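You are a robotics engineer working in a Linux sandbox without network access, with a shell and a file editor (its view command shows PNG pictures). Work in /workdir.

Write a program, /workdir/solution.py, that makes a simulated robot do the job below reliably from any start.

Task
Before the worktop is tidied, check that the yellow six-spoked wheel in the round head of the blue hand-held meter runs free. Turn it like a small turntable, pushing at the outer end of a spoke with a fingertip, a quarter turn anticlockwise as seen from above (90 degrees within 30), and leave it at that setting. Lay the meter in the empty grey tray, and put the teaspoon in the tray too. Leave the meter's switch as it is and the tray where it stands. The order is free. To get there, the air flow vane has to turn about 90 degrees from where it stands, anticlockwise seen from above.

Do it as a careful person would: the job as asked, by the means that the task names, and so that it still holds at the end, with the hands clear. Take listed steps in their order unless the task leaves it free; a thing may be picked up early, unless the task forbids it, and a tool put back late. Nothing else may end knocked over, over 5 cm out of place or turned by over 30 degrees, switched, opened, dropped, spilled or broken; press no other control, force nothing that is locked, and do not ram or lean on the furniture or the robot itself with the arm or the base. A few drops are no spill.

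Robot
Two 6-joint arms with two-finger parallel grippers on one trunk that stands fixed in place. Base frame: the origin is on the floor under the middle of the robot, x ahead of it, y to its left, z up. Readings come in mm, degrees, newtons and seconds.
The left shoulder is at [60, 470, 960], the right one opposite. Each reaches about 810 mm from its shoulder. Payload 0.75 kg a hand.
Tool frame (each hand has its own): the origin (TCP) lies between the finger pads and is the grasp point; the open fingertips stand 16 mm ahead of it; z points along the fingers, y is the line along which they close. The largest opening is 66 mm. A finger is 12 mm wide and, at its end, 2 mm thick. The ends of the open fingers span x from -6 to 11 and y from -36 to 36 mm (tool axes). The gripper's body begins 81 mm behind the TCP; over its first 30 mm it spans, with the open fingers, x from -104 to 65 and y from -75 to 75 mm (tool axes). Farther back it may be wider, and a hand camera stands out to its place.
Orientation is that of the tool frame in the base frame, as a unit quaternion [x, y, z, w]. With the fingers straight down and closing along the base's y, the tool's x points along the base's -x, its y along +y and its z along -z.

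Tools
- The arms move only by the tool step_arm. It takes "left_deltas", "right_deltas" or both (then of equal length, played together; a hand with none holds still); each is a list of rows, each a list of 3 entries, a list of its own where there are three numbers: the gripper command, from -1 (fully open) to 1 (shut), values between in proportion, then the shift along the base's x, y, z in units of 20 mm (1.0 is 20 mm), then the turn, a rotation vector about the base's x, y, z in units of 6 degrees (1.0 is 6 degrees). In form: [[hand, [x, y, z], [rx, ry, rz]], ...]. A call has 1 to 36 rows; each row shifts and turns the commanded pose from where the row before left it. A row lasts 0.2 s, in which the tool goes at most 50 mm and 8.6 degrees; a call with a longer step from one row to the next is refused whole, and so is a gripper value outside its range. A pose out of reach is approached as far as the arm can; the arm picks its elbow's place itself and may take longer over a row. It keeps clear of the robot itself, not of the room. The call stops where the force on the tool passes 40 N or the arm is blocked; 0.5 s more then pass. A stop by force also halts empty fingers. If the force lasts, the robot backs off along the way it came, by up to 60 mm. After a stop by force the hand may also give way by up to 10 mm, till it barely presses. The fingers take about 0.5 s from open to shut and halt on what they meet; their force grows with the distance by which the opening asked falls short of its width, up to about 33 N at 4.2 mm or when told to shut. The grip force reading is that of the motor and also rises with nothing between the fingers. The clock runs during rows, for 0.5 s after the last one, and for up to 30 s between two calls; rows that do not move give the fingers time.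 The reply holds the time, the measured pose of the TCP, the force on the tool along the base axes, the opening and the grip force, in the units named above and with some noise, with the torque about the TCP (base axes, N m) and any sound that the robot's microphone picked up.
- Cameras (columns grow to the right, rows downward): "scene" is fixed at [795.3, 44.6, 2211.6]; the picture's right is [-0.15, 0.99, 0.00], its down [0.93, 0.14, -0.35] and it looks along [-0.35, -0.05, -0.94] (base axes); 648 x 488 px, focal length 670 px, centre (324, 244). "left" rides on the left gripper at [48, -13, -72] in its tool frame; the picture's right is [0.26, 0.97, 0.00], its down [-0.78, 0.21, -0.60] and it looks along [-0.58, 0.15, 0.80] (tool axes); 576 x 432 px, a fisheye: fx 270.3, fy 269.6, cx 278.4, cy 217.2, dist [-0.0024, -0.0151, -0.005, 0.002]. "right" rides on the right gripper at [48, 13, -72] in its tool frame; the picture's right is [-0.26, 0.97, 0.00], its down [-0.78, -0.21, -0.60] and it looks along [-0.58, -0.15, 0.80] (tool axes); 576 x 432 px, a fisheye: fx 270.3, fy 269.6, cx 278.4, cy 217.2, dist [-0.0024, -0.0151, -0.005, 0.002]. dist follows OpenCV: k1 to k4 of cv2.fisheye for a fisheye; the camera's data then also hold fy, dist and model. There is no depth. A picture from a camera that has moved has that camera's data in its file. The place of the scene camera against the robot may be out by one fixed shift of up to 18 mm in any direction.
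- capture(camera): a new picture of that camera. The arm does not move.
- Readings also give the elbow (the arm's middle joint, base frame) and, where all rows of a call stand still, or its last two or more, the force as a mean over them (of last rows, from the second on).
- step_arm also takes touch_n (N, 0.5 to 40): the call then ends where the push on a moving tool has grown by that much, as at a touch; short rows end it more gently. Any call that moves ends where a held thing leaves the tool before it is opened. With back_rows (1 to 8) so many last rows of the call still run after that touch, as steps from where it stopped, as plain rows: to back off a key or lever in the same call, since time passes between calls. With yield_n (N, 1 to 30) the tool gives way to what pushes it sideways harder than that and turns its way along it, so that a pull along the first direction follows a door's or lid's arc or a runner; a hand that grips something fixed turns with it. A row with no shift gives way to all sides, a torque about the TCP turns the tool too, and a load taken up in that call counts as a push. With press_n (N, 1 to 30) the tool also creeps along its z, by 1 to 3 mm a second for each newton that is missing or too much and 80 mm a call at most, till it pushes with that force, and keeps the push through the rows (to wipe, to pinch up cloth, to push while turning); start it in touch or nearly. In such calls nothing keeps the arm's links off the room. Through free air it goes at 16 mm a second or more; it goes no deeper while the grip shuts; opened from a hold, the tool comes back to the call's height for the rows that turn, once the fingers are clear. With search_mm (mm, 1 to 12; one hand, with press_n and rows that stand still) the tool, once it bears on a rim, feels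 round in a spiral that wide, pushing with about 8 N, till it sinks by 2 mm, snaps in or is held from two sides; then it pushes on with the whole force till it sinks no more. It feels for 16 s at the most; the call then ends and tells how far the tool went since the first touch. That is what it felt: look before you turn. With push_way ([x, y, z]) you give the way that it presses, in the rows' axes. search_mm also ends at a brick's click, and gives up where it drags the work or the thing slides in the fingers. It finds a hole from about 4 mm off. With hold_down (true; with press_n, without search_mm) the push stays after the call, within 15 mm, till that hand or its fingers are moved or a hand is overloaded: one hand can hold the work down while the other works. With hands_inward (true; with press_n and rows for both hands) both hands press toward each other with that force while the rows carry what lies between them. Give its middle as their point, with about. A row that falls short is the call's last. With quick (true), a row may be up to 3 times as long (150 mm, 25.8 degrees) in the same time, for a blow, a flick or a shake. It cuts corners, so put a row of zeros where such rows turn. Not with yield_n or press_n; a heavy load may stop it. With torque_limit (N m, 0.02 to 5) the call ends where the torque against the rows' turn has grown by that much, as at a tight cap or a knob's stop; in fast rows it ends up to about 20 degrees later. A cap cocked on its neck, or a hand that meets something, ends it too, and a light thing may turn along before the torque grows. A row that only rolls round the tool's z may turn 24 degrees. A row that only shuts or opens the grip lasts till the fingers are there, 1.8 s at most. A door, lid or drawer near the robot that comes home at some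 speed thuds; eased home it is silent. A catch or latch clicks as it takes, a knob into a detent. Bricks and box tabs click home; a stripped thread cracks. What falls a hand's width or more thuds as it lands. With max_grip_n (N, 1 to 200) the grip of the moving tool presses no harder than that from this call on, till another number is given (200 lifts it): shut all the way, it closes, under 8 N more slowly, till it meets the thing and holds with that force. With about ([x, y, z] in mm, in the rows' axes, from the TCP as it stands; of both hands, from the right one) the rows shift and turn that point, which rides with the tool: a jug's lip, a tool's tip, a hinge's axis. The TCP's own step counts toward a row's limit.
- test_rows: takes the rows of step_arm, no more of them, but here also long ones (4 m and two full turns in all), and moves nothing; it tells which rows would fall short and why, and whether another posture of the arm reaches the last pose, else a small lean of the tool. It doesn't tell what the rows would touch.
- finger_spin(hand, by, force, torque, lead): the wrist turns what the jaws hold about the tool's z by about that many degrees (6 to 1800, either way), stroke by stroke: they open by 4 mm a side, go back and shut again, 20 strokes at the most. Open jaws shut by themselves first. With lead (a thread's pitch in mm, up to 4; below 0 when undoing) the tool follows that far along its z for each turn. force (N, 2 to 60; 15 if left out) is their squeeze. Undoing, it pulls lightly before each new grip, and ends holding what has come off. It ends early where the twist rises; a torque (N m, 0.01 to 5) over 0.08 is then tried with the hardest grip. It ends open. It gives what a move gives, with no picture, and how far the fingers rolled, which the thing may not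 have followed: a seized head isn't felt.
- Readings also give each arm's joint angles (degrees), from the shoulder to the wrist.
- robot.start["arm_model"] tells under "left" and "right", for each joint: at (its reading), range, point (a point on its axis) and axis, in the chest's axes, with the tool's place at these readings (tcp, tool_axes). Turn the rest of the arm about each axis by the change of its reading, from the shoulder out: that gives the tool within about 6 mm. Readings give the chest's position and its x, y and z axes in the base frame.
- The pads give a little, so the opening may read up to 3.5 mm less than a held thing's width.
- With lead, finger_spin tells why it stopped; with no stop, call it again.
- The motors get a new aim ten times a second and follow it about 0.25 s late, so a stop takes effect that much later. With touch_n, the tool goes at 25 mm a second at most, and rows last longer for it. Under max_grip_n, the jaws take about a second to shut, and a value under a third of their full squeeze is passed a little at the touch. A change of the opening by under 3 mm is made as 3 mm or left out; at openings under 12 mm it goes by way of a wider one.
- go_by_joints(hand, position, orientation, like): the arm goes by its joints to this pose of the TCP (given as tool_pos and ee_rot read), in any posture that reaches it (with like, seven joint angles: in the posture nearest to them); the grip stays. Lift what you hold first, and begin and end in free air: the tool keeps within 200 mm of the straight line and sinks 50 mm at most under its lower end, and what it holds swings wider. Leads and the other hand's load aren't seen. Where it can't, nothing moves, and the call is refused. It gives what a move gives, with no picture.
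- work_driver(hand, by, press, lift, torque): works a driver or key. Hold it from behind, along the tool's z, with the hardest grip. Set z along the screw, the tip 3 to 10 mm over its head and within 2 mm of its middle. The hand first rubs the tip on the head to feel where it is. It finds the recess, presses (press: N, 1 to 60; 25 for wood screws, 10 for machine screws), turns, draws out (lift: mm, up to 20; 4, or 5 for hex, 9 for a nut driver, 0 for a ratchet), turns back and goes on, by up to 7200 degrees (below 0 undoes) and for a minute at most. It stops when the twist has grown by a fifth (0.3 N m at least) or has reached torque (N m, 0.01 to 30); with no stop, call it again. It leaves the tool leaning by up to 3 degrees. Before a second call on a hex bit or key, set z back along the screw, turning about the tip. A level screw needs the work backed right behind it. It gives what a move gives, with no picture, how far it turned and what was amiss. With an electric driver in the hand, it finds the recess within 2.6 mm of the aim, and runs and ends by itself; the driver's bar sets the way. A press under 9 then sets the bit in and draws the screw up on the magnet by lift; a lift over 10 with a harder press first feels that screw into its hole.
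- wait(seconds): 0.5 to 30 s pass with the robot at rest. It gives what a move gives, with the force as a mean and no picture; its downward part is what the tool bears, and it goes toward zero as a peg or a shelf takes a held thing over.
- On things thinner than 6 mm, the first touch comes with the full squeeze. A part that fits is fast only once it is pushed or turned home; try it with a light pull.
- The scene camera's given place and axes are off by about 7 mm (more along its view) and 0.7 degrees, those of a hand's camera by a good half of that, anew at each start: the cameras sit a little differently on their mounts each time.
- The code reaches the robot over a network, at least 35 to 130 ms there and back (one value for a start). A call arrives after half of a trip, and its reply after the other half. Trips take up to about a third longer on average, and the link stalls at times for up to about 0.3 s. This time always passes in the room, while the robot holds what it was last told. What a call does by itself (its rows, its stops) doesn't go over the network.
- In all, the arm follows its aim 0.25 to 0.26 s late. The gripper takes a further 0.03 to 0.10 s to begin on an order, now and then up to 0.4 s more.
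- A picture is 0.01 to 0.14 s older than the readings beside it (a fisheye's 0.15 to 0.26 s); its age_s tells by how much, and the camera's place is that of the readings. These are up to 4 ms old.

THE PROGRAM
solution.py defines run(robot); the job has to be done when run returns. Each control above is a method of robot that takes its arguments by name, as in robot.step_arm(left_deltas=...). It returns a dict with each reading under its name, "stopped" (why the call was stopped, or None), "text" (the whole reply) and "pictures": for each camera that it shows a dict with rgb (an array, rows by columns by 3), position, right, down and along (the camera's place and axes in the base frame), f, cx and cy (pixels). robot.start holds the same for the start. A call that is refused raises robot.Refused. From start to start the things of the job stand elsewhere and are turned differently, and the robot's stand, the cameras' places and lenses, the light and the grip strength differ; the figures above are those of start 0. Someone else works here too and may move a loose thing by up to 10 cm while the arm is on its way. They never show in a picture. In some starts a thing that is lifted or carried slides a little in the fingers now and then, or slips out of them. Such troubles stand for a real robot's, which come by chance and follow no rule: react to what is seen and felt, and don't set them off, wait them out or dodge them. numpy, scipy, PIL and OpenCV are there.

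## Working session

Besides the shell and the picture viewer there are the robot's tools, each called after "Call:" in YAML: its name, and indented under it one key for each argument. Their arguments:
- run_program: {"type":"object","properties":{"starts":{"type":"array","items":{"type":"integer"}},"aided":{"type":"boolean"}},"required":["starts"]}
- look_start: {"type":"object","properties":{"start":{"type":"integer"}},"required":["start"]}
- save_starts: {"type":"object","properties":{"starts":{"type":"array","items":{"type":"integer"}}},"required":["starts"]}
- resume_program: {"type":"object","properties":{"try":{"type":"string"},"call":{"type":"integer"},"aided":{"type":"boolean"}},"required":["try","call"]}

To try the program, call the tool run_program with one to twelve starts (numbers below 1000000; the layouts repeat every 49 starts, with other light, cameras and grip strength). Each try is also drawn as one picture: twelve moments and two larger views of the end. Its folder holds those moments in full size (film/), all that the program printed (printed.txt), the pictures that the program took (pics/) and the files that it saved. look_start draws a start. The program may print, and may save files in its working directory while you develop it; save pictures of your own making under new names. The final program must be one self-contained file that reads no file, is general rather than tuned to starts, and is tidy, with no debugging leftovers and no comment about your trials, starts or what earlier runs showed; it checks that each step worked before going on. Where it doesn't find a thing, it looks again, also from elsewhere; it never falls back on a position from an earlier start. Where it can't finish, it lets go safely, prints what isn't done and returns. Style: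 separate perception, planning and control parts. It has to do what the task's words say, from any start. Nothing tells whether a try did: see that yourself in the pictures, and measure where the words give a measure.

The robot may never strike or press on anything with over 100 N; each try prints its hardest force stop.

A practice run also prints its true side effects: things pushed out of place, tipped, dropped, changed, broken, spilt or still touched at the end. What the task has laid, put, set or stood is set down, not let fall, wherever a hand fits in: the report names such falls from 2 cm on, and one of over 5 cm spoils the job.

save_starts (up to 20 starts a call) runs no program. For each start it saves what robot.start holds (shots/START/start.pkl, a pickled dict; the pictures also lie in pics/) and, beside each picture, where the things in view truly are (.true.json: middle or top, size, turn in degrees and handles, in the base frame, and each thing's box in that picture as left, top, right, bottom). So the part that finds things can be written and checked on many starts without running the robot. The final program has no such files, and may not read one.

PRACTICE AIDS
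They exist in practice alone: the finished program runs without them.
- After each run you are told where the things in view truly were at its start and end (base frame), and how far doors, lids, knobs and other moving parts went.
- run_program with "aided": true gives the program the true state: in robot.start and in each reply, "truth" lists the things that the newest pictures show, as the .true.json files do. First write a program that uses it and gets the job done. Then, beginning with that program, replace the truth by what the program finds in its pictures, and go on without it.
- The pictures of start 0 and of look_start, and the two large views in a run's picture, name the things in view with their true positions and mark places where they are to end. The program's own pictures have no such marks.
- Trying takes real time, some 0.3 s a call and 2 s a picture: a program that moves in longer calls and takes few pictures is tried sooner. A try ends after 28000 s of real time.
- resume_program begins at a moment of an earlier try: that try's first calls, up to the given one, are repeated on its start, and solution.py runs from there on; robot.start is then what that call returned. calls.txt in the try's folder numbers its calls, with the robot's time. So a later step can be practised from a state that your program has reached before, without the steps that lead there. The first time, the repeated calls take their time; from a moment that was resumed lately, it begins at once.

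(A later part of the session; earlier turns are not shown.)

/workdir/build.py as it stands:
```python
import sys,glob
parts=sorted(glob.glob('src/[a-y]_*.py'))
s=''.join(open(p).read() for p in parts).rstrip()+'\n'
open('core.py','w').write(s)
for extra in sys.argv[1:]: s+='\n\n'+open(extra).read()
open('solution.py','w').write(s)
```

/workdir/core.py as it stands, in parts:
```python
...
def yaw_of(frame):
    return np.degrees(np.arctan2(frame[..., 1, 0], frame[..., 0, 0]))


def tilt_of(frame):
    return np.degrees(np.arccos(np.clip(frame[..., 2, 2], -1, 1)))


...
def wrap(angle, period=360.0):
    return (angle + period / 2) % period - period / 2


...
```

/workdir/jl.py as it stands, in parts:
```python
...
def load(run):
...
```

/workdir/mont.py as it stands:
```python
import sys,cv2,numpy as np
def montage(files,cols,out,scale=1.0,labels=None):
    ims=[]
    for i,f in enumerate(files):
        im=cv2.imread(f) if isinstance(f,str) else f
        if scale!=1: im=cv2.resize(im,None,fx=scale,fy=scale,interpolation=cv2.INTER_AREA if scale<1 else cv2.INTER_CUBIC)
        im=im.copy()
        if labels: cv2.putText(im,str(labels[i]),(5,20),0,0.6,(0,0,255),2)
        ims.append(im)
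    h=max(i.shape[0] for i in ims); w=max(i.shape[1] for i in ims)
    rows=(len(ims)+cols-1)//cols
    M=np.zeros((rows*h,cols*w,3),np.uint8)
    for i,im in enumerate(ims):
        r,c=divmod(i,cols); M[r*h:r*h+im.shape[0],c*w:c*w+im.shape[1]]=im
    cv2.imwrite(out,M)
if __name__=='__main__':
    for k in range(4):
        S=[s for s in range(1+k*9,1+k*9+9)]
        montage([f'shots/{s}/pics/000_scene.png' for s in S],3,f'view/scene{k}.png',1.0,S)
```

```bash
cd /workdir && cat src/b_view.py src/e_kin.py; cat ev.sh tr.sh; cat trace.py
```

```text
# ======================================================================================
# Perception
# ======================================================================================

class View:
    """A picture with its camera's pose, and the part of it that nothing known hides."""

    def __init__(self, picture, camera=None):
        if camera is None:
            axes = np.array([picture["right"], picture["down"], picture["along"]]).T
            camera = pose(picture["position"], Rotation.from_matrix(axes).as_matrix())
        self.picture, self.camera = picture, camera
        self.fisheye = picture.get("model") == "fisheye"
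        self.focal = np.array([picture["f"], picture.get("fy", picture["f"])])
        self.centre = np.array([picture["cx"], picture["cy"]])
        self.rgb = cv2.GaussianBlur(np.asarray(picture["rgb"], np.float32), (0, 0), 0.7)
        rows, columns = self.rgb.shape[:2]
        self.free = np.zeros((rows, columns), np.uint8)
        self.free[4:-4, 4:-4] = 1
        if self.fisheye:
            self.free &= cv2.circle(np.zeros_like(self.free), (columns // 2, rows // 2), int(0.478 * columns), 1, -1)

    def project(self, points):
        local = apply(inverse(self.camera), points)
        if not self.fisheye:
            return self.centre + self.focal * local[..., :2] / local[..., 2:]
        radius = np.maximum(np.hypot(local[..., 0], local[..., 1]), 1e-9)
        angle = np.minimum(np.arctan2(radius, local[..., 2]), 1.5)
        bent = angle * np.polyval([*self.picture["dist"][::-1], 1.0], angle ** 2)
        return self.centre + self.focal * local[..., :2] * (bent / radius)[..., None]

    def scale(self, point):
        """Pixels to a millimetre at a point."""
        return self.focal[0] / np.linalg.norm(point - self.camera[:3, 3], axis=-1)

    def covered_by(self, points):
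        """The part of the picture that a convex body with these corners covers."""
        hull = cv2.convexHull(self.project(points).round().astype(np.int32))
        return cv2.fillConvexPoly(np.zeros_like(self.free), hull, 1)

    def hide(self, points):
        self.free = self.free & ~cv2.dilate(self.covered_by(points), np.ones((5, 5)))

    def floor_of(self, tray):
        """This view with all but the tray's floor left out."""
        view, (x, y) = copy.copy(self), TRAY_INSIDE - 3
        for height in (TRAY_FLOOR, TRAY_TOP):
            view.free = view.free & self.covered_by(apply(tray, border(-x, x, -y, y, [height], 20)))
        return view

    def hide_fingers(self, tool, opening):
        for sign, height in itertools.product((1, -1), range(0, 80, 10)):
            piece = apply(tool, np.concatenate([finger_corners(end, opening, sign) for end in (height, height + 10)]))
            if apply(inverse(self.camera), piece)[:, 2].min() > 8:
                self.hide(piece)

    def hide_thing(self, shape, frame):
        self.hide(apply(frame, np.concatenate([border(*box[:4], (0, box[4]), 20) for box in shape.boxes])))

    def at(self, image, points):
        """An image's values where these points appear."""
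        pixels = np.clip(self.project(points) + 0.5, 0, np.array(image.shape[1::-1]) - 1).astype(int)
        return image[pixels[..., 1], pixels[..., 0]]

    def sees(self, points):
        return self.at(self.free, points) > 0

    @cached_property
    def wood(self):
        """The worktop's colour in this picture."""
        red, green, blue = self.rgb.transpose(2, 0, 1)
        warmth = (red - blue) / (red + blue + 8)
        wooden = (warmth > 0.1) & (warmth < 0.45) & (green > 50)
        return np.median(self.rgb[wooden], 0) if wooden.sum() > 500 else np.array([150.0, 124.0, 90.0])

    @cached_property
    def tint(self):
        """Blueness beside the worktop: wood is near 0, grey near 0.5, blue over 1, yellow under -1."""
        logs = np.log((self.rgb + 6) / (self.wood + 6))
        return logs[..., 2] - logs[..., 0]

    @cached_property
    def shade(self):
        """Brightness beside the worktop's."""
        return self.rgb[..., 1] / self.wood[1]

    @cached_property
    def woodiness(self):
        return ramp(self.tint, 0.34, 0.18) * ramp(self.tint, -0.8, -0.5)


class Pattern:
    """What a thing looks like. Each part is (points, an image that should be 1 where they appear,
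    weight). The first few parts (round_parts) lie round the anchor, however the thing is turned."""

    def __init__(self, view, anchor, parts, round_parts=1):
        self.view, self.anchor, self.round_parts = view, np.asarray(anchor, float) * [1, 1, 0], round_parts
        self.parts = [(points, np.where(view.free, image, np.nan), weight) for points, image, weight in parts]

    def likeness(self, frames, unseen, parts=None):
        """How well the picture fits each pose, from 0 to 1; unseen is what a hidden point counts."""
        return np.prod([np.nan_to_num(self.view.at(image, apply(frames, points)), nan=unseen).mean(-1) ** weight
                        for points, image, weight in self.parts[:parts]], axis=0)

    def refine(self, guess, spread, unseen=0.5):
        """The best pose near a guess, and its likeness. spread is how far off the guess may be, in
        shifts along and turns about its own axes."""
        random, spread = np.random.default_rng(0), np.asarray(spread, float)
        changes = random.uniform(-1, 1, (3000, 6))
        for _ in range(7):
            frames = nudged(guess, changes * spread)
            scores = self.likeness(frames, unseen)
            order = np.argsort(-scores * np.exp(-0.03 * (changes ** 2).sum(1)))
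            best = changes[order[:30]]
            scatter = 1.5 * np.cov(best.T) + 1e-4 * np.eye(6)
            changes = np.r_[best, random.multivariate_normal(best.mean(0), scatter, 500)]
        return frames[order[0]], scores[order[0]]

    def search(self, spots, avoid=(), unseen=0.25):
        """The best pose with the anchor near one of the spots and away from the poses to avoid,
        and its likeness."""
        spots = spots[self.view.sees(spots) & (self.view.scale(spots) > 0.3)]
        if not len(spots):
            return None, 0.0
        scores = self.likeness(pose(spots - self.anchor), unseen, self.round_parts)
        spots = spots[np.argsort(-scores)[:min((scores >= 0.5 * scores.max()).sum() + 100, 2500)]]
        frames = (pose(spots)[:, None] @ flat_pose(0, 0, np.arange(0, 360, 6.0), 0)).reshape(-1, 4, 4)
        frames = frames @ pose(-self.anchor)
        scores = np.concatenate([self.likeness(some, unseen) for some in np.array_split(frames, 30)])
        for place in avoid:
            scores[distance(frames, place) < 35] = 0
        found = []
        for _ in range(3):
            frame = frames[scores.argmax()]
            scores[distance(frames, frame) < 35] = 0
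            found.append(self.refine(frame, [8, 8, 10, 0, 0, 6], unseen))
        return max(found, key=lambda result: result[1])


def meter_pattern(view, glare=0.0):
    """glare is how much a wheel counts that the light has robbed of its colour."""
    blue, yellow = ramp(view.tint, 0.62, 0.9), glare + (1 - glare) * ramp(view.tint, -0.25, -0.55)
    angles = np.arange(0, 360, 20.0)
    wheel = HUB + np.concatenate([radius * heading(angles + radius) for radius in (4, 9, 13)])
    ring = HUB * [1, 1, 0] + [0, 0, RING_TOP] + 25.7 * heading(angles)
    body = grid((-82, -70, -58, -46, -34, -18, 17, 28), (-21, -15, 15, 21), [BODY[4]])
    around = np.r_[border(-95, 95, -33, 33, (0, 24), 24), grid((-9, 0, 8), (-17, -6, 6, 17), [BODY[4]])]
    return Pattern(view, HUB, [(wheel, yellow, 1), (ring, ramp(view.tint, 0.3, 0.8), 0.7), (body, blue, 1),
                               (around, 1 - blue, 1)], 2)


def toppled_pattern(view):
    """The meter on its side shows as a plain blue bar."""
    blue = ramp(view.tint, 0.62, 0.9)
    top = grid((-25, -10, 10, 25, -80, -65, -45, 45, 65, 80), (-7, 0, 7), (28, 48))
    return Pattern(view, (0, 0, 0), [(top[:24], blue, 1), (top[24:], blue, 1),
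                                     (border(-100, 100, -32, 32, (10, 50), 20), 1 - blue, 1)])


def tray_sides(eye):
    """Each side of the tray: the ends of its rim, its outward direction and whether an eye at this
    point of the tray's frame sees the wall from outside."""
    corners = np.r_[TRAY_OUTSIDE, TRAY_TOP] * np.array([[1, -1, 1], [1, 1, 1], [-1, 1, 1], [-1, -1, 1]])
    for index, outward in enumerate(heading(np.arange(0, 360, 90.0))):
        yield corners[[index, (index + 1) % 4]], outward, (eye - corners[index]) @ outward > 0


def tray_pattern(view, guess=None):
    grey = ramp(view.shade, 0.27, 0.42) * ramp(view.shade, 1.25, 1.0) * (1 - view.woodiness)
    floor = np.concatenate([radius * heading(np.arange(0, 360, 30.0)) for radius in (25, 60)]) + [0, 0, TRAY_TOP]
    eye = np.zeros(3) if guess is None else apply(inverse(guess), view.camera[:3, 3])
    inside, around = [], []
    for ends, outward, facing in tray_sides(eye):
        rim = np.linspace(*ends, 10)[1:-1]
        for margin in (3, 9, 15):
            inside.extend(rim - margin * outward)
            around.extend(rim * [1, 1, not facing] + margin * outward)
    return Pattern(view, (0, 0, 0), [(floor, 0.4 + 0.6 * grey, 1), (np.array(inside), 1 - view.woodiness, 3),
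                                     (np.array(around), view.woodiness, 1)])


def steel_on_wood(view, window):
    """Polished steel lacks the colour of the wood round it."""
    ground = cv2.medianBlur(view.rgb.astype(np.uint8), window).astype(np.float32)
    red, blue = ground[..., 0], ground[..., 2]
    wood_red, _, wood_blue = view.wood
    on_wood = (red - blue) / (red + blue + 8) > 0.3 * (wood_red - wood_blue) / (wood_red + wood_blue + 8)
    colour = np.maximum(red - blue, 0.15 * (wood_red - wood_blue))
    return ramp((view.rgb[..., 0] - view.rgb[..., 2]) / colour, 0.88, 0.5) * on_wood


def steel_in_tray(view, window):
    """Polished steel shows as streaks that are lighter than the floor on both sides."""
    light = np.log(view.rgb[..., 1] + 15)
    darkest = ndimage.minimum_filter(np.where(view.free, light, np.inf), window // 3)
    floor = ndimage.maximum_filter(np.where(view.free, darkest, 0), window // 3)
    return ramp(ndimage.grey_closing((light - floor) * view.free, window // 12), 0.18, 0.38)


def spoon_pattern(view, near, tray=None):
    """The spoon near a point on the worktop, or in a tray."""
    window = 2 * int(np.clip(30 * view.scale(near), 8, 60)) + 1
    view = view if tray is None else view.floor_of(tray)
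    steel = (steel_on_wood if tray is None else steel_in_tray)(view, window) * ramp(np.abs(view.tint), 1.1, 0.8)
    angles, xs = np.arange(0, 360, 20.0), np.linspace(-67, 20, 16)
    bowl = BOWL + np.concatenate([share * BOWL_HALF * heading(angles) for share in (0.4, 0.85)])
    middle = np.c_[xs, 0 * xs, np.interp(xs, (-70, 0, 25), (2, 11, 10))]
    width = np.outer(np.interp(xs, (-40, 10), (4.2, 2.1)), (0, 1, 0))
    handle = np.r_[middle - 0.5 * width, middle + 0.5 * width]
    around = np.r_[middle + width + (0, 4, 0), middle - width - (0, 4, 0), grid((-75, -80), (-2, 2), [2]),
                   BOWL + (BOWL_HALF + (4, 4, 0)) * heading(np.arange(-150, 151, 20.0))]
    plain = (1 - steel) * (view.woodiness if tray is None else 1)
    return Pattern(view, BOWL, [(bowl, steel, 1), (handle, steel, 1), (around, plain, 2)])


class Outline:
    """Points on a thing's edges, each with the edge's direction, its outward side and the
    index of the picture channel that drops across it."""

    def __init__(self):
        self.points, self.tangents, self.outward = np.empty((3, 0, 3))
        self.channel = np.empty(0, int)

    def add(self, points, tangents, outward, channel):
        self.points = np.r_[self.points, points]
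        self.tangents = np.r_[self.tangents, np.broadcast_to(tangents, points.shape)]
        self.outward = np.r_[self.outward, np.broadcast_to(outward, points.shape)]
        self.channel = np.r_[self.channel, np.full(len(points), channel)]

    def add_line(self, start, end, outward, channel, count):
        start, end = np.asarray(start, float), np.asarray(end, float)
        shares = np.linspace(0.12, 0.88, count)[:, None]
        self.add(start + shares * (end - start), unit(end - start), outward, channel)

    def in_picture(self, view, frame):
        """Pixels of the points, and the outward normals of the edges there."""
        pixels = view.project(apply(frame, self.points))
        along = view.project(apply(frame, self.points + 0.1 * self.tangents)) - pixels
        normals = unit(along[:, ::-1] * [1, -1])
        outward = view.project(apply(frame, self.points + 0.1 * self.outward)) - pixels
        return pixels, normals * np.where((normals * outward).sum(1) < 0, -1, 1)[:, None]

    def profiles(self, channels, pixels):
        """Channel values at pixels, which are indexed by the outline's points first."""
        values = np.zeros(pixels.shape[:-1])
        for index in np.unique(self.channel):
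            chosen = pixels[self.channel == index]
            values[self.channel == index] = ndimage.map_coordinates(
                channels[index], [chosen[..., 1], chosen[..., 0]], order=1, mode="nearest")
        return values


def fit_outline(view, channels, model, showing, spread, reaches, contrast):
    """Fit a model to the picture's edges.

    model(change) gives an outline and its pose, showing(outline, pose) the points that are in sight.
    spread is the change to be expected in each parameter, reaches are the search distances in
    pixels, round by round. Returns the change and which points lie on an edge.
    """
    spread = np.asarray(spread, float)
    change = np.zeros(len(spread))

    def pixels_at(values):
        outline, frame = model(values)
        return view.project(apply(frame, outline.points))

    for reach in reaches:
        outline, frame = model(change)
        pixels, normals = outline.in_picture(view, frame)
        offsets = np.arange(-reach - 0.75, reach + 0.76, 0.25)
        values = outline.profiles(channels, pixels[:, None] + offsets[:, None] * normals[:, None])
        drops, offsets = values[:, :-6] - values[:, 6:], offsets[3:-3]
        best = (drops * (1 - 0.4 * (offsets / reach) ** 2)).argmax(1)
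        near = np.abs(offsets - offsets[best, None]) <= 1.5
        peak = np.where(near, drops, 0).max(1)
        weights = np.where(near, np.maximum(drops - 0.7 * peak[:, None], 0), 0)
        misses = (weights * offsets).sum(1) / np.maximum(weights.sum(1), 1e-9)
        found = showing(outline, frame) & (peak > contrast) & (np.abs(misses) < reach - 0.25)
        slopes = np.stack([((pixels_at(change + 0.01 * step) - pixels) * normals).sum(1) / 0.01
                           for step in np.eye(len(spread))], 1)
        step, noise = np.zeros(len(spread)), max(0.5, reach / 4)
        for _ in range(6):
            trust = found / (noise ** 2 + (misses - slopes @ step) ** 2)
            step = np.linalg.solve(slopes.T @ (slopes * trust[:, None]) + np.diag(spread ** -2),
< truncated lines 285-310 >
...* (FULL_OPENING / 2 - TIP_INSET)
        for corner, slope, outward in (([TIP_X[1], sign * 35.3, TIP_Z], [0.21, sign * 0.42, -1], [1, 0, 0]),
                                       ([TIP_X[0], pad, TIP_Z], [-0.35, sign * 0.1, -1], [-1, -sign, 0])):
            outline.add(corner + heights * slope, slope, outward, 0)
        outline.add_line([TIP_X[0] + 1, pad, TIP_Z], [TIP_X[1] - 1, pad, TIP_Z], [0, -sign, 1], 0, 7)
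    view = View(picture, nominal_mount(side))
    darkness = -view.rgb.max(2)
    everywhere = np.ones(len(outline.points), bool)
    frames = pose(grid(np.arange(-9, 9.1, 0.75), np.arange(-7.5, 7.6, 0.75), np.arange(-10, 10.1, 2)))
    start = frames[edge_scores(view, [-np.log(25 - darkness)], outline, frames, everywhere, 0.6).argmax()]
    eye = view.camera[:3, 3]
    change, found = fit_outline(view, [darkness], lambda values: (outline, nudged(start, values, eye)),
                                lambda *_: everywhere, [3, 3, 3, 0.15, 0.15, 0.15], (5, 3, 2, 2), 12)
    return inverse(nudged(start, change, eye)) @ view.camera, found.mean()




# ======================================================================================
# Planning
# ======================================================================================

class Kinematics:
    """One arm's six moving joints, from the model that the robot gives.

    forward() and solve() deal in poses as the motors read them, all else in true poses. Between the
    two lie a turn about the TCP (skew) and a difference in height (sag), which the camera shows.
    """

    def __init__(self, start, side):
        model = start["arm_model"][side]
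        chest = pose(start["chest position"], np.array(start["chest axes"]).T)
        self.moving = [i for i, (low, high) in enumerate(model["range"]) if high > low]
        self.rest = np.array(model["at"])[self.moving]
        self.limits = np.array(model["range"])[self.moving]
        self.points = apply(chest, model["point"])[self.moving]
        self.axes = unit(np.array(model["axis"])[self.moving] @ chest[:3, :3].T)
        self.tool = chest @ pose(model["tcp"], Rotation.from_matrix(np.array(model["tool_axes"]).T).as_matrix())
        self.shoulder, elbow, _, wrist = self.points[1:5]
        self.hand_length = np.linalg.norm(self.tool[:3, 3] - wrist)
        self.upper_arm, self.forearm = np.linalg.norm(elbow - self.shoulder), np.linalg.norm(wrist - elbow)
        self.arm_length = self.upper_arm + self.forearm
        self.skew, self.sag = np.eye(3), np.zeros(3)

    def as_true(self, reading):
        return pose(reading[:3, 3] + self.sag, self.skew @ reading[:3, :3])

    def as_read(self, tool):
        return pose(tool[:3, 3] - self.sag, self.skew.T @ tool[:3, :3])

    def forward(self, joints):
        """The tool's pose, and how it shifts and turns for a degree of each joint."""
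        chain, axes, points = np.eye(4), [], []
        for axis, point, rotation in zip(self.axes, self.points, turn(self.axes * (joints - self.rest)[:, None])):
            axes.append(chain[:3, :3] @ axis)
            points.append(apply(chain, point))
            chain = chain @ pose(point - rotation @ point, rotation)
        tool = chain @ self.tool
        return tool, np.c_[np.radians(np.cross(axes, tool[:3, 3] - np.array(points))), axes].T

    def solve(self, target, joints):
        """Joint angles for a tool pose, near the given ones."""
        joints = np.array(joints, float)
        for _ in range(40):
            tool, slopes = self.forward(joints)
            error = np.r_[target[:3, 3] - tool[:3, 3], turn_between(tool, target)]
            step = np.linalg.solve(slopes.T @ slopes + 1e-4 * np.eye(6), slopes.T @ error)
            joints += step * min(1, 20 / max(np.abs(step).max(), 1e-9))
            if np.abs(step).max() < 1e-3:
                break
        return joints

    def wrist(self, tools):
        """Where the wrist is, seen from the shoulder."""
        return tools[..., :3, 3] - self.sag - self.hand_length * tools[..., :3, 2] @ self.skew - self.shoulder

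    def slack(self, tools):
        """How far the arm is from being stretched straight at these tool poses."""
        return self.arm_length - np.linalg.norm(self.wrist(tools), axis=-1)

    def bend(self, tools):
        """The angle between the forearm and the hand at these tool poses."""
        wrist = self.wrist(tools)
        span = np.linalg.norm(wrist, axis=-1, keepdims=True)
        cosine = np.minimum((self.forearm ** 2 + span ** 2 - self.upper_arm ** 2) / (2 * self.forearm * span), 1)
        rise = np.arcsin(wrist[..., 2:] / span) - np.arccos(cosine)
        forearm = np.cos(rise) * unit(wrist * [1, 1, 0]) + np.sin(rise) * [0, 0, 1]
        return np.degrees(np.arccos(np.clip((forearm * (tools[..., :3, 2] @ self.skew)).sum(-1), -1, 1)))

    def roll(self, tools):
        """Nearly the last joint's angle at these tool poses: 0 with the camera toward the shoulder."""
        back = self.wrist(tools) * [-1, -1, 0]
        return np.degrees(np.arctan2((back * tools[..., :3, 1]).sum(-1), (back * tools[..., :3, 0]).sum(-1)))

    def turned_for_slack(self, tools, axes, limit):
        """The poses, turned about axes through the TCP as far as it takes to reach them well, up to a limit."""
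        gain = np.radians(self.hand_length) * (unit(self.wrist(tools)) * np.cross(axes, tools[..., :3, 2])).sum(-1)
        angles = np.clip(np.maximum(GOOD_SLACK - self.slack(tools), 0) * gain / (gain ** 2 + 0.5), -limit, limit)
        rotations = turn((axes * angles[..., None]).reshape(-1, 3)).reshape(axes.shape + (3,))
        return pose(tools[..., :3, 3], rotations @ tools[..., :3, :3])

    def leaned(self, tools, limit):
        """The poses, leaned toward a finger where that helps to reach them."""
        return self.turned_for_slack(tools, unit(np.cross(tools[..., :3, 1], (0, 0, 1))), limit)

    def tipped(self, tools):
        """The poses, tipped toward the shoulder where that helps to reach them."""
        return self.turned_for_slack(tools, unit(np.cross(self.wrist(tools), (0, 0, 1))), HOVER_TIP)

    def within_reach(self, tool):
        """The pose itself or, if that is out of reach, one tipped and then drawn toward the shoulder."""
        outward = unit(self.wrist(tool) * [1, 1, 0])
        tip = max(np.clip((LEAST_SLACK - self.slack(tool)) / 3, 0, 6), self.bend(tool) - MOST_BEND)
        tool = pose(tool[:3, 3], turn(tip * np.cross(outward, (0, 0, 1))) @ tool[:3, :3])
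        wrist = self.wrist(tool)
        excess = np.hypot(*wrist[:2]) - np.sqrt((self.arm_length - LEAST_SLACK) ** 2 - wrist[2] ** 2)
        return pose(-max(excess, 0) * outward) @ tool

    def path(self, start, end, step):
        """Tool poses on the straight line between two, turning the way round that the last joint allows."""
        paths = []
        for spin in wrap(yaw_of(end) - yaw_of(start)) + np.array([0, -360, 360]):
            spun = turn([0, 0, spin]) @ start[:3, :3]
            lean = turn_between(pose(rotation=spun), end)
            count = np.ceil(max(distance(start, end) / step, (abs(spin) + np.linalg.norm(lean)) / 7, 1))
            shares = np.linspace(0, 1, int(count) + 1)[:, None]
            paths.append(pose(start[:3, 3] + shares * (end[:3, 3] - start[:3, 3]),
                              turn((shares - 1) * [0, 0, spin]) @ turn(shares * lean) @ spun))
        return next((path[1:] for path in paths if np.abs(np.diff(self.roll(path))).max() < 180), paths[0][1:])

    def lookout(self, point, height):
        """A tool pose from which the hand's camera sees a point on the worktop."""
        back = (self.shoulder - point) * [1, 1, 0]
        for away in range(0, 400, 10):
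            tool = pose(np.r_[point[:2], WORKTOP_Z + height] + away * unit(back),
                        hand_down(np.degrees(np.arctan2(back[1], back[0])), min(away / 12, 20)))
            if self.slack(tool) > GOOD_SLACK:
                break
        return tool


def hand_down(yaw, pitch=0.0):
    """Tool axes with the fingers down and the camera on the side that yaw points to; pitch leans
    the hand toward that side."""
    return turn(np.multiply.outer(yaw, [0, 0, 1])) @ turn(np.multiply.outer(pitch, [0, 1, 0])) @ np.diag([1.0, -1, -1])
#!/bin/bash
# key events of runs
for r in runs/$1_start*; do echo "== $r"; grep -h "MOVED\|plan_\|TROUBLE\|STOP\|touch_down\|SOUND\|NONE\|Error\|search_by" $r/trace.txt | grep -v "measure tray 6 " | sed 's/np.float64//g; s/  */ /g; s/\(\.[0-9]\)[0-9]*/\1/g' | cut -c1-${2:-150}; done
#!/bin/bash
# usage: tr.sh run_start [from] [to] : condensed trace
grep -v " search \|survey$\|carry_to \|   wheel " runs/$1/trace.txt | sed -n "${2:-1},${3:-999}p" | sed 's/np.float64//g; s/ measure//; s/  */ /g' | cut -c1-170
# development only
import pickle,traceback,time
np.set_printoptions(precision=1,suppress=True,linewidth=200)
_run=run
def run(robot):
    out=open('trace.txt','w');LOG=[];MOV=[];TR={};st={'t':0,'n':0}
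    def P(*a): print('%5.1f #%d'%(st['t'],st['n']),*a,file=out,flush=True)
    def watch(r):
        for t in r.get('truth',[]):
            if 'top' in t:continue
            o=TR.get(t['name']);TR[t['name']]=t
            if o and 'centre' in t and t['name'] not in ('air flow vane','air flow meter switch'):
                dd=np.array(t['centre'])-o['centre'];h=st['job'].held if 'job' in st else None
                if np.abs(dd).max()>1.5 and not(h and h.shape.name.split()[-1] in t['name']):P('  MOVED',t['name'],dd)
    class R:
        start=robot.start;Refused=robot.Refused
        def step_arm(s,**k):
            r=robot.step_arm(**k);st['t']=r['time_s'];st['n']+=1
            sd='left' if 'left_deltas' in k else 'right';st['F']=np.array(r[sd+'_contact_force'])
            MOV.append(dict(n=st['n'],side=sd,rows=k[sd+'_deltas'],stopped=r['stopped'],**{a:r[sd+'_'+a] for a in ('tool_pos','ee_rot','contact_force','wrist_torque','finger_gap','joint angles')}))
            watch(r)
            if r['stopped']:P('  STOP',r['stopped'][:110],'F',st['F'],'gap',r[sd+'_finger_gap'])
            for l in r['text'].split('\n'):
                if 'sound' in l.lower() or 'heard' in l.lower():P('  SOUND',l)
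            return r
        def capture(s,camera):
            r=robot.capture(camera=camera);st['n']+=1
            watch(r);return r
    g=globals();_m=g['measure'];_s=g['search_for']
    def truth(shape):
        t=TR.get({'meter':'air flow meter','toppled meter':'air flow meter','tray':'door kit tray','teaspoon':'teaspoon'}[shape.name])
        return '' if not t else 'TRUE %s %.0f t%s'%(np.array(t['centre']),wrap(t['yaw']+90*('meter' in shape.name)),t['tilt'])+(' w%s'%TR['air flow vane']['now'] if shape is METER and 'air flow vane' in TR else '')
    def d(f): return '%s y%.0f t%.1f'%(f[:3,3],yaw_of(f),tilt_of(f))
    info={}
    for C in (MeterFit,TrayFit):
        def w(C=C,i=C.__init__):
            def init(s,*a): i(s,*a);info['fit']='%s %.2f'%(s.found,s.share)
            C.__init__=init
        w()
    _r=Pattern.refine
    def refine(s,*a):
        r=_r(s,*a);info['lik']=max(info.get('lik',0),round(float(r[1]),2));return r
    Pattern.refine=refine
    def measure(shape,view,guess,spread,*a):
        info.clear();r=_m(shape,view,guess,spread,*a)
        LOG.append(dict(n=st['n'],shape=shape.name,picture=view.picture,camera=view.camera,free=np.packbits(view.free),guess=guess,spread=spread,args=a,pose=None if r is None else r.pose,spoke=None if r is None else r.spoke,truth=dict(TR)))
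        P(' measure',shape.name,spread[0],*info.values(),'NONE' if r is None else d(r.pose)+('' if r.spoke is None else ' spoke %.1f'%r.spoke),truth(shape));return r
    def search_for(shape,view,*a):
        info.clear();r=_s(shape,view,*a)
        if view.fisheye or r is None:LOG.append(dict(n=st['n'],shape='find'+shape.name,picture=view.picture,camera=view.camera,free=np.packbits(view.free),args=a,pose=r))
        P(' search',shape.name,*info.values(),'NONE' if r is None else d(r),truth(shape));return r
    g['measure']=measure;g['search_for']=search_for
    def wrapf(owner,name,show=None):
        f=owner[name] if isinstance(owner,dict) else getattr(owner,name)
        def h(*a,**k):
            if not show:P(name,*[getattr(x,'name',getattr(x,'side','')) for x in a[1:]])
            try:r=f(*a,**k)
            except Trouble as e:
                if not getattr(e,'shown',0):e.shown=1;P('TROUBLE',e)
                raise
            if show:P(name,show(r,*a))
            return r
        owner.__setitem__(name,h) if isinstance(owner,dict) else setattr(owner,name,h)
    for n in ('survey','turn_wheel','stow','pick','set_down','check_tray','carry_to','search_by_hand','rehearse'):wrapf(Job,n)
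    wrapf(Job,'touch_down',lambda r,s,arm,t:'%s F%s slack %.0f'%(arm.tool[:3,3]-t[:3,3],st['F'],arm.kinematics.slack(arm.tool)))
    _l=Arm.lower
    def lower(s,t,*a):
        st['zs']=[s.tool[2,3]-t[2,3]];st['low']=(s,t);r=_l(s,t,*a);st['low']=None;P('  lower',r,np.array(st['zs']));return r
    Arm.lower=lower
    _pt=Arm.pass_through
    def pt(s,tools,*a):
        _pt(s,tools,*a)
        if st['job'].held and len(tools)>2:P('  miss',len(tools),(s.tool-s.kinematics.within_reach(tools[-1]))[:3,3])
    Arm.pass_through=pt
    _p=Arm.play
    def play(s,*a):
        _p(s,*a)
        if st.get('low'):st['zs'].append(s.tool[2,3]-st['low'][1][2,3])
    Arm.play=play
    wrapf(Job,'check_hold',lambda r,s,arm:'gap %.1f hold %s y%.0f p%.1f thing %s slack %.0f'%(arm.opening,s.held.hold[:3,3],yaw_of(s.held.hold),np.degrees(np.arcsin(-s.held.hold[2,0])),d(arm.tool@inverse(s.held.hold)),arm.kinematics.slack(arm.tool)))
    wrapf(g,'plan_stroke',lambda r,*a:(st.__setitem__('stroke',r),r)[1])
    wrapf(g,'plan_carry',lambda r,w,*a:'%s %.2f hold %s y%.0f p%.0f place %s rel %s'%(r.side,r.score,r.hold[:3,3],yaw_of(r.hold),np.degrees(np.arcsin(-r.hold[2,0])),d(r.place),d(inverse(w.poses[TRAY])@r.place)))
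    wrapf(Job,'carry_to_tray',lambda r,s,*a:'goal rel '+d(inverse(s.world.poses[TRAY])@r))
    _i=Job.__init__
    def init(s,r):_i(s,r);st['job']=s
    Job.__init__=init
    _n=Wheel.note
    def note(s,*a):
        r=_n(s,*a);j=st['job'];k=st.get('stroke');x=''
        if k and j.arms[k.side].opening<30:
            arm=j.arms[k.side];t=apply(inverse(j.world.poses[METER])@arm.tool,k.tip(arm.opening))-HUB
            x='tip r%.1f a%.0f z%.1f F%s'%(np.hypot(*t[:2]),np.degrees(np.arctan2(t[1],t[0])),t[2],st['F'])
        if x:P('   wheel %.1f'%s.turned,x)
        return r
    Wheel.note=note
    try:_run(R())
    except Exception:
        traceback.print_exc();traceback.print_exc(file=out)
    print('t %.0f calls %d wheel %.1f'%(st['t'],st['n'],st['job'].wheel.turned))
    for e in LOG:
        p=dict(e['picture']);p['rgb']=cv2.imencode('.png',np.asarray(p['rgb']))[1];e['picture']=p
    pickle.dump(({k:v for k,v in robot.start.items() if k!='pictures'},MOV),open('mov.pkl','wb'))
    pickle.dump(LOG,open('log.pkl','wb'))
```

```bash
cd /workdir && ./tr.sh 032_start123 | sed -n 25,75p; cat lp.py
```

```text
 97.6 #57 turn_wheel
103.8 #60 meter 30 1.0 [40 70 45 29] 0.99 [516.3 328.7 914.9] y-12 t0.2 spoke 31.4 TRUE [513. 328. 929.] -13 t0 w61.7
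103.8 #60 plan_stroke Stroke(side='left', finger=1, pitch=(22.0), start=(66.44553636538433), end=(103.2963373458065))
106.4 #62 meter 30 0.37 [ 1 75 45 27] 0.98 [513.7 325.2 913. ] y-13 t0.7 spoke 32.1 TRUE [513. 328. 929.] -13 t0 w61.7
110.6 #65 meter 6 [16 70 45 24] 0.98 [514. 325.8 914.4] y-13 t0.2 spoke 31.6 TRUE [513. 328. 929.] -13 t0 w61.7
112.3 #67 meter 3 [16 65 36 20] 0.97 [514.1 325.9 914.9] y-13 t0.2 spoke 31.8 TRUE [513. 328. 929.] -13 t0 w61.7
113.7 #69 meter 3 [16 48 31 17] 0.97 [514. 325.8 915.3] y-13 t0.1 spoke 31.7 TRUE [513. 328. 929.] -13 t0 w61.7
115.2 #71 meter 3 [16 45 30 17] 0.94 [514.1 326. 914.9] y-13 t0.2 spoke 31.6 TRUE [513. 328. 929.] -13 t0 w61.7
116.7 #73 meter 3 [16 51 32 17] 0.98 [513.9 326.1 915.1] y-13 t0.3 spoke 31.8 TRUE [513. 328. 929.] -13 t0 w61.7
120.2 #75 meter 3 [13 53 31 17] 0.96 [513.6 326.1 914.6] y-13 t0.1 spoke 31.8 TRUE [513. 328. 929.] -13 t0 w61.7
129.1 #78 meter 3 [17 44 28 18] 0.94 [514.5 325.8 915.5] y-13 t0.2 spoke 31.7 TRUE [513. 328. 929.] -13 t0 w61.7
131.9 #80 meter 3 [20 40 26 20] 0.93 [515. 326.5 916.2] y-13 t0.3 spoke 34.9 TRUE [513. 328. 929.] -13 t0 w65.2
135.0 #82 meter 3 [23 35 27 20] 0.94 [515.5 326.7 916.8] y-13 t0.2 spoke 50.8 TRUE [513. 328. 929.] -13 t0 w81.0
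141.7 #84 meter 3 [25 37 28 20] 0.92 [516.2 327.1 917.5] y-13 t0.5 spoke 52.7 TRUE [513. 328. 929.] -13 t0 w82.8
144.0 #86 meter 3 [27 43 27 21] 0.95 [516. 327.1 917.7] y-13 t0.5 spoke 51.7 TRUE [513. 328. 929.] -13 t0 w83.4
151.4 #88 meter 3 [29 28 27 19] 0.93 [516. 327.1 917.6] y-13 t0.5 spoke 6.9 TRUE [513. 328. 929.] -12 t0 w97.0
157.5 #90 meter 3 [26 61 31 23] 0.99 [516.4 327.5 917.7] y-13 t0.5 spoke 7.0 TRUE [513. 328. 929.] -12 t0 w97.0
163.6 #94 meter 30 0.91 [40 71 45 29] 0.97 [515.4 329.9 917.8] y-12 t0.7 spoke 7.0 TRUE [513. 328. 929.] -12 t0 w97.0
166.9 #96 stow meter
173.0 #99 meter 30 0.93 [40 72 47 29] 0.99 [515.9 327.9 915.1] y-12 t0.1 spoke 7.1 TRUE [513. 328. 929.] -12 t0 w97.0
173.0 #99 plan_carry left 0.06 hold [-23.7 -0.1 25. ] y180 p20 place [528.2 75.3 918. ] y-111 t0.0 rel [ 0. 18. 3.] y8 t0.0
173.0 #99 check_tray left
178.8 #101 tray 30 0.5 [ 0 24 9 48] 0.91 [517.2 82.3 914.2] y-118 t0.7 TRUE [509. 83. 935.] -120 t0
178.8 #101 rehearse left meter 
184.3 #104 tray 6 [12 24 0 9] 0.90 [509.2 75.5 908.7] y-119 t0.8 TRUE [509. 83. 935.] -120 t0
184.3 #104 pick left meter 
189.3 #106 meter 30 0.91 [40 51 39 27] 0.99 [516.6 328.4 921.6] y-12 t0.4 spoke 6.8 TRUE [513. 328. 929.] -12 t0 w97.0
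193.5 #109 meter 6 [40 37 32 27] 0.99 [515.2 327.2 914.3] y-13 t0.2 spoke 7.2 TRUE [513. 328. 929.] -12 t0 w97.0
201.2 #115 lower False [34.6 27.4 19.9 16.4 10.5 5.2 0.5]
203.2 #117 meter 4 [40 0 23 25] 0.96 [515.6 327.2 915.2] y-13 t0.2 TRUE [513. 328. 929.] -12 t0 w97.0
203.2 #117 check_hold gap 54.4 hold [-23.4 -0.1 24. ] y180 p20.2 thing [515.6 327.2 915.2] y-13 t0.2 slack 184
205.5 #118 miss 5 [-0.5 0.5 -2.1]
205.5 #119 meter 4 [40 0 22 25] 0.95 [514.8 327.9 966.6] y-13 t0.7 TRUE [513. 328. 981.] -12 t1 w97.0
205.5 #119 check_hold gap 54.4 hold [-23.4 -0.2 24. ] y-180 p20.2 thing [514.8 327.9 966.6] y-13 t0.7 slack 160
208.3 #120 STOP stopped in row 7 (left hand): the held thing left the tool; the commanded pose is now thed one F [-9.6 4.7 -5.1] gap 0.0
208.3 #120 TROUBLE stopped in row 7 (left hand): the held thing left the tool; the commanded pose is now thed one
214.7 #124 stow meter
220.9 #127 meter 30 0.97 [40 68 45 28] 1.00 [520.9 276.5 916.8] y-40 t0.4 spoke 7.0 TRUE [519. 274. 929.] -41 t0 w97.0
220.9 #127 plan_carry left 0.05 hold [-11.7 -0.1 25.2] y180 p27 place [528. 75.6 918. ] y-111 t0.0 rel [ 0. 18. 3.] y8 t0.0
220.9 #127 check_tray left
226.6 #129 tray 30 0.47 [ 0 24 8 48] 0.90 [518.1 83.4 913.6] y-118 t0.9 TRUE [509. 83. 935.] -120 t0
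226.6 #129 rehearse left meter 
232.3 #132 tray 6 [10 23 0 9] 0.89 [507.8 74.3 908.1] y-119 t0.7 TRUE [509. 83. 935.] -120 t0
232.3 #132 pick left meter 
236.7 #134 meter 30 0.84 [40 49 37 27] 1.00 [519.4 271.9 920. ] y-41 t0.8 spoke 7.3 TRUE [519. 274. 929.] -41 t0 w97.0
240.8 #137 meter 6 [40 32 33 28] 0.99 [519.2 271.9 914.7] y-41 t0.3 spoke 7.0 TRUE [519. 274. 929.] -41 t0 w97.0
242.3 #139 meter 6 [40 33 33 28] 0.99 [518.9 271.8 914.8] y-41 t0.1 spoke 7.2 TRUE [519. 274. 929.] -41 t0 w97.0
251.1 #146 lower False [33.2 29.7 23.2 17.1 9.6 6.2 2.6 0.2]
253.1 #148 meter 4 [25 0 16 23] 0.74 [519.8 270.3 914.8] y-41 t0.2 TRUE [519. 274. 929.] -40 t0 w97.0
253.1 #148 check_hold gap 54.4 hold [-12.5 -0. 24.3] y180 p27.4 thing [519.8 270.3 914.8] y-41 t0.2 slack 172
255.6 #149 miss 6 [ 0.2 -0.6 -3.1]
import pickle,cv2,numpy as np,sys
from mont import montage
from core import *
SH={'toppled meter':TOPPLED,'meter':METER,'tray':TRAY,'teaspoon':SPOON}
def entries(run):
    L=pickle.load(open(f'runs/{run}/log.pkl','rb'))
    for e in L: e['picture']['rgb']=cv2.imdecode(e['picture']['rgb'],1)
    return L
def view_of(e):
    v=View(e['picture'],e['camera']);v.free=np.unpackbits(e['free'])[:432*576].reshape(432,576).copy();return v
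def draw(e,pose_=None):
    v=view_of(e);im=e['picture']['rgb'][...,::-1].copy()
    cs,_=cv2.findContours(v.free,cv2.RETR_LIST,cv2.CHAIN_APPROX_NONE);cv2.drawContours(im,cs,-1,(0,0,255),1)
    sh=SH[e['shape']]
    for F,c in ((e['guess'],(0,255,255)),(e['pose'] if pose_ is None else pose_,(0,255,0))):
        if F is None: continue
        for b in sh.boxes:
            for p in v.project(apply(F,border(*b[:4],[b[4] if sh is not SPOON else 6],6))):cv2.circle(im,tuple(int(x) for x in p),1,c,-1)
    return im
if __name__=='__main__':
    ims=[];lab=[];C={}
    for a in sys.argv[1:]:
        run,ns=a.split(':');L=C.setdefault(run,None) or entries(run);C[run]=L
        for n in ns.split(','):
            sh={'o':'toppled meter','m':'meter','t':'tray','s':'teaspoon'}[n[0]]
            e=[e for e in L if e['n']==int(n[1:]) and e['shape']==sh][-1];ims.append(draw(e));lab.append(run[9:]+' '+n)
    montage(ims,2 if len(ims)<=4 else 3,'view/m.png',1 if len(ims)<=4 else 0.85,lab)
```

```bash
cd /workdir && cat an11.py; cat an12.py; cat q9.py
```

```text
import glob,re,sys,numpy as np
R=[]
num=r' *(-?[\d.]+)'
for r in sorted(sum((glob.glob('runs/%s_start*'%a) for a in sys.argv[1:]),[])):
    side=None
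    for l in open(r+'/trace.txt'):
        if 'check_tray' in l: side=l.split()[-1]
        m=re.search(r'#(\d+) +measure tray (\d+) (?:([\d.]+) )?\[([ \d]+)\] ([\d.]+) \['+num*3+r' *\] y(-?\d+) t([\d.]+) TRUE \['+num*3+r'\] (-?\d+)',l)
        if m and m[2]=='30':
            v=np.array(m.groups()[5:],float)
            R.append((v[0]-v[5],v[1]-v[6],v[2]-915,(v[3]-v[8]+90)%180-90,v[4],float(m[3] or 0),float(m[5]),m[4],side,r[5:]+':t'+m[1]))
        elif 'measure tray 30' in l: print(r,l[:90])
A=np.array([x[:7] for x in R],float);print(len(A))
print(np.percentile(A,[0,2,10,50,90,98,100],axis=0).round(1))
for x in sorted(R,key=lambda x:-np.linalg.norm(x[:3]))[:14]:print('%5.1f %5.1f z%5.1f y%3.0f t%4.1f lik %.2f share %.2f [%s] %s %s'%x)
# changes of the measured hold of the meter within a carry, and the measured minus true place along the meter
import glob,re,sys,numpy as np
num=r' *(-?[\d.]+)'
n=0
for r in sorted(sum((glob.glob('runs/%s_start*'%a) for a in sys.argv[1:]),[])):
    prev=None;last=''
    for l in open(r+'/trace.txt'):
        if ' pick ' in l: prev=None;shape=l.split()[-1]
        if 'measure meter' in l:last=l
        m=re.search(r'check_hold gap ([\d.]+) hold \['+num*3,l)
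        if m and shape=='meter':
            h=np.array(m.groups()[1:],float);n+=1
            if prev is not None and np.linalg.norm(h-prev)>3:print(r[5:],(h-prev).round(0),re.sub(' +',' ',last.strip())[:135])
            prev=h
print(n)
import glob,sys,pickle,numpy as np
from multiprocessing import Pool
from lp import *
np.set_printoptions(precision=1,suppress=True)
def work(r):
    out=[]
    for e in entries(r):
        if e['shape']=='tray' and e['spread'][0]>8:
            v=view_of(e);g=e['guess'];t=e['truth'].get('door kit tray')
            g2,_=tray_pattern(v,g).refine(g,[30,30,12,6,6,12])
            fs=[TrayFit(v,g2),TrayFit(v,g),TrayFit(v,flat_pose(*g2[:2,3],yaw_of(g2)))]
            out.append((r,e['n'],[(f.share,f.seen,f.found,f.pose) for f in fs],np.array(t['centre']) if t else None,t and t['yaw']))
    return out
if __name__=='__main__':
    rs=[r[5:] for r in sorted(sum((glob.glob('runs/%s_start*'%a) for a in sys.argv[1:]),[]))]
    with Pool(4) as p:R=sum(p.map(work,rs),[])
    pickle.dump(R,open('q9.pkl','wb'))
```

```bash
cd /workdir && cp -r src old/src_ctx9a && python build.py trace.py && time python q9.py 031 032 && python - <<'E'
import pickle,numpy as np
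from core import *
R=pickle.load(open('q9.pkl','rb'));print(len(R))
def err(f,t,y):
    return np.r_[f[3][:2,3]-t[:2],f[3][2,3]-915,wrap(yaw_of(f[3])-y,180),tilt_of(f[3])]
for name,pick in (('level',lambda fs:fs[2]),('both',lambda fs:max(fs[1:],key=lambda f:(f[1],f[0]))),('both+.03',lambda fs:fs[1] if fs[1][1] and (not fs[2][1] or fs[1][0]>fs[2][0]+0.03) else fs[2])):
    E=[];L=[]
    for r,n,fs,t,y in R:
        if t is None:continue
        f=pick(fs)
        if not f[1]: print('  unseen',r,n);continue
        E.append(err(f,t,y));L.append((r,n,round(f[0],2)))
    E=np.array(E);print(name,len(E));print(np.percentile(E,[0,2,50,98,100],axis=0).round(1))
    for i in np.argsort(-np.linalg.norm(E[:,:3],axis=1))[:4]:print('  ',L[i],E[i].round(1))
E
```

```text
99
  unseen 031_start119 63
  unseen 031_start3 58
level 97
[[-18.4 -13.7 -17.5  -4.8   0.1]
 [-10.  -11.  -10.5  -3.7   0.2]
 [  1.2  -0.7  -1.7   0.    1.5]
 [  9.4  14.5   6.5   4.    5.2]
 [ 28.   20.2   7.5   5.8   6.4]]
   ('032_start102', 206, np.float64(0.51)) [ 28.   20.2 -17.5   2.8   4.7]
   ('031_start104', 100, np.float64(0.91)) [-18.4  -2.3  -1.7  -4.6   1.5]
   ('032_start117', 102, np.float64(0.94)) [  7.9 -13.7  -6.6  -0.7   4.2]
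   ('032_start129', 123, np.float64(0.82)) [ 2.5 13.5 -6.3  2.8  0.3]
both 99
[[-18.4 -13.9 -10.4  -4.8   0.1]
 [ -9.9 -12.   -9.5  -3.7   0.2]
 [  1.3  -0.7  -1.7   0.    1.5]
 [  9.2  14.3   6.5   4.7   5.2]
 [ 10.2  14.5   7.6   5.8   6.4]]
   ('031_start104', 100, np.float64(0.91)) [-18.4  -2.3  -1.7  -4.6   1.5]
   ('032_start117', 102, np.float64(0.94)) [  7.9 -13.8  -6.5  -0.7   4.2]
   ('031_start119', 63, np.float64(0.92)) [  3.5 -13.9  -7.4   4.7   3.6]
   ('032_start129', 123, np.float64(0.82)) [ 2.5 13.5 -6.3  2.8  0.3]
both+.03 99
[[-18.4 -13.9 -10.7  -4.8   0.1]
 [ -9.9 -12.   -9.5  -3.7   0.2]
 [  1.3  -0.7  -1.7   0.    1.5]
 [  9.2  14.3   6.5   4.7   5.2]
 [ 10.2  14.5   7.5   5.8   6.4]]
   ('031_start104', 100, np.float64(0.91)) [-18.4  -2.3  -1.7  -4.6   1.5]
   ('032_start117', 102, np.float64(0.94)) [  7.9 -13.7  -6.6  -0.7   4.2]
   ('031_start119', 63, np.float64(0.92)) [  3.5 -13.9  -7.4   4.7   3.6]
   ('032_start129', 123, np.float64(0.82)) [ 2.5 13.5 -6.3  2.8  0.3]
real	0m20.014s
user	0m36.886s
sys	0m1.890s
```

```bash
cd /workdir && ./tr.sh 032_start123 | sed -n 75,110p
```

```text
255.6 #149 miss 6 [ 0.2 -0.6 -3.1]
255.6 #150 meter 4 [25 0 19 23] 0.78 [519.8 270.2 971.8] y-41 t0.6 TRUE [518. 273. 986.] -41 t1 w97.0
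255.6 #150 check_hold gap 54.4 hold [-12.3 -0. 24.2] y180 p27.4 thing [519.8 270.2 971.8] y-41 t0.6 slack 146
257.9 #151 miss 5 [-0.1 -1.1 -7.4]
260.5 #152 miss 5 [ 0.5 -0.1 -3.2]
260.5 #153 meter 4 [15 0 16 21] 0.63 [525.1 47.2 979.5] y-112 t18.9 TRUE [528. 68. 995.] -111 t19 w97.0
260.5 #153 check_hold gap 54.4 hold [-29.3 0.2 24.9] y179 p27.6 thing [525.1 47.2 979.5] y-112 t18.9 slack 31
260.5 #153 tray 6 [0 0 0 8] 0.53 NONE TRUE [509. 83. 935.] -120 t0
262.2 #155 meter 4 [14 0 20 20] 0.66 [529.9 67.3 988. ] y-119 t22.6 TRUE [ 535. 89. 1004.] -119 t23 w97.0
262.2 #155 check_hold gap 54.4 hold [-29.8 0.2 25. ] y179 p27.7 thing [529.9 67.3 988. ] y-119 t22.6 slack 30
262.2 #155 tray 6 [0 0 0 8] 0.53 NONE TRUE [509. 83. 935.] -120 t0
262.2 #155 carry_to_tray goal rel [-4. 12. 3.] y0 t0.0
262.2 #155 set_down left 
277.7 #167 lower True [53.8 44.2 34.7 33.1 30.1 24.5 20.9 15. 8.8 8.6 8.3 8.1 8.1]
283.6 #172 lower True [8.1 8. 8. 8. 8. 8.1]
283.6 #172 TROUBLE the hand met something too soon
285.6 #173 miss 4 [ 2.9 2.1 -9.6]
285.6 #174 meter 4 [12 0 4 0] 0.28 NONE TRUE [543. 88. 989.] -121 t26 w97.0
285.6 #174 meter 12 0.17 [1 0 0 0] 0.03 NONE TRUE [543. 88. 989.] -121 t26 w97.0
285.6 #174 check_hold gap 54.4 hold [-29.8 0.2 25. ] y179 p27.7 thing [537.5 67.6 974.5] y-120 t21.8 slack 24
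288.9 #175 miss 6 [1.1 2.6 6. ]
291.1 #176 miss 6 [-2.4 -1.2 2.4]
291.1 #176 set_down left 
302.7 #185 lower False [48.4 39.2 30.3 24.1 19. 15. 9.5 6.1 5.3 1.1]
308.9 #190 lower True [39.1 31.3 26.5 26.2 26. 26. ]
308.9 #190 touch_down [ 2.4 -1.4 2. ] F[-2.7 0.9 6.9] slack 189
319.6 #196 stow meter
326.0 #199 meter 30 0.95 [40 71 48 29] 1.00 [511.1 288.2 918.7] y-40 t0.7 spoke 6.8 TRUE [508. 285. 929.] -41 t0 w97.0
326.0 #199 plan_carry left 0.01 hold [-32.8 0.2 21.6] y0 p-27 place [537.3 61.7 918. ] y-111 t0.0 rel [ 0. 18. 3.] y8 t0.0
326.0 #199 check_tray left
331.2 #201 tray 30 0.51 [ 1 24 10 48] 0.90 [518.2 83.6 913.8] y-118 t0.9 TRUE [509. 83. 935.] -120 t0
331.2 #201 rehearse left meter 
337.8 #204 tray 6 [23 24 22 16] 0.94 [508.8 78.7 908.8] y-119 t0.7 TRUE [509. 83. 935.] -120 t0
337.8 #204 pick left meter 
342.2 #206 meter 30 0.95 [40 72 47 29] 0.99 [507.8 282.7 920.5] y-41 t1.2 spoke 6.9 TRUE [508. 285. 929.] -41 t0 w97.0
346.2 #209 meter 6 [40 67 32 14] 0.99 [508.1 282.8 914.1] y-42 t0.2 spoke 7.1 TRUE [508. 285. 929.] -41 t0 w97.0
```

```bash
cd /workdir && python an12.py 026 027 028 029 030 031 032
```

```text
027_start14 [1. 0. 4.] 66.4 #38 measure meter 4 [35 37 7 8] 0.84 [397. -21.9 975.4] y10 t13.6 spoke 29.8 TRUE [395. -19. 986.] 7 t13 w0.0
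030_start119 [ 3. -0. -2.] 111.1 #83 measure meter 4 [39 5 24 25] 0.96 [387.2 -55.1 969.5] y-23 t8.4 TRUE [392. -50. 976.] -29 t8 w95.1
030_start128 [ 2. -2. 21.] 239.4 #165 measure meter 12 0.63 [40 35 17 14] 0.68 [371.6 86.8 950.9] y21 t6.4 spoke -1.4 TRUE [371. 81. 965.] 20 t6 w148.5
031_start18 [ 1. -3.  2.] 135.8 #80 measure meter 4 [30 21 30 27] 0.92 [403.4 0.7 966.9] y-0 t9.4 spoke 11.4 TRUE [400. 3. 979.] 2 t7 w100.3
032_start120 [ 2.  3. -1.] 211.2 #130 measure meter 4 [25 0 21 11] 0.70 [ 469.9 -116.1 971.6] y117 t1.5 TRUE [ 475. -115. 987.] 119 t2 w91.0
032_start123 [-17.   0.   1.] 260.5 #153 measure meter 4 [15 0 16 21] 0.63 [525.1 47.2 979.5] y-112 t18.9 TRUE [528. 68. 995.] -111 t19 w97.0
249
```

```bash
cd /workdir && cat inject.py; echo ------; cat inject2.py; cat ed.py; cat build.py
```

```text
# development only: lose a thing once on its way over the rim
_ct=Job.carry_to_tray;_done=set()
def _bad(s,arm,place,goals):
    shape,hold,_=s.held
    if shape in _done or shape not in LOSE:return _ct(s,arm,place,goals)
    _done.add(shape);tray=s.world.poses[TRAY]
    d=np.random.default_rng(int(abs(s.robot.start['left_tool_pos'][1])*10)).uniform(*SPAN)
    thing=arm.tool@inverse(hold);s.carry_to(arm,thing);hold=s.held.hold
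    start,end=(flat_pose(*f[:2,3],yaw_of(f),WORKTOP_Z+CARRY_HEIGHT) for f in (thing,tray@place))
    path=carry_path(s.world,arm.kinematics,shape,hold,start,end)
    out=(np.abs((inverse(tray)@path@inverse(hold))[:,:2,3])-TRAY_OUTSIDE).max(1)
    k=int(np.abs(out-d).argmin())
    for piece in np.array_split(path[:k+1],1+(k+1)//8):arm.follow(piece)
    arm.set_opening(66 if shape is METER else 20,2);arm.move(raised(arm.tool,30),100);arm.set_opening(0,3)
    raise Trouble('injected at %.0f'%out[k])
Job.carry_to_tray=_bad
LOSE=(SPOON,);SPAN=(-30,30)
------
# development only: skip the wheel; lay the spoon by the tray's wall first
_gp=goal_places;_laid=[]
def goal_places(world,kin,shape):
    if shape is not SPOON or _laid:return _gp(world,kin,shape)
    _laid.append(1);T=world.poses[TRAY]
    P=[T@flat_pose(sx*136,sy*106,yaw+90*abs(sx),0) for sx,sy in [(0,1),(0,-1),(1,0),(-1,0)] for yaw in (0,180) if (T[:3,:3]@[sx,sy,0])[1]<-0.5]
    P=np.array(P);P=P[world.at(world.footing,apply(P,footprint(SPOON))).min(1)>0]
    return P,np.ones(len(P))
_note=Wheel.note
def _n2(s,*a):
    f=s.first is None;_note(s,*a)
    if f:s.first-=90;s.turned=90.
Wheel.note=_n2
def sub(p,a,b):
    p='/workdir/src/'+p if not p.startswith('/') else p
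    s=open(p).read(); assert s.count(a)==1,(p,a[:60],s.count(a)); open(p,'w').write(s.replace(a,b))
def between(p,a,b,new):
    p='/workdir/src/'+p if not p.startswith('/') else p
    s=open(p).read(); assert s.count(a)==1,(p,a,s.count(a)); i=s.index(a); j=s.index(b,i) if b else len(s); open(p,'w').write(s[:i]+new+s[j:])
import sys,glob
parts=sorted(glob.glob('src/[a-y]_*.py'))
s=''.join(open(p).read() for p in parts).rstrip()+'\n'
open('core.py','w').write(s)
for extra in sys.argv[1:]: s+='\n\n'+open(extra).read()
open('solution.py','w').write(s)
```

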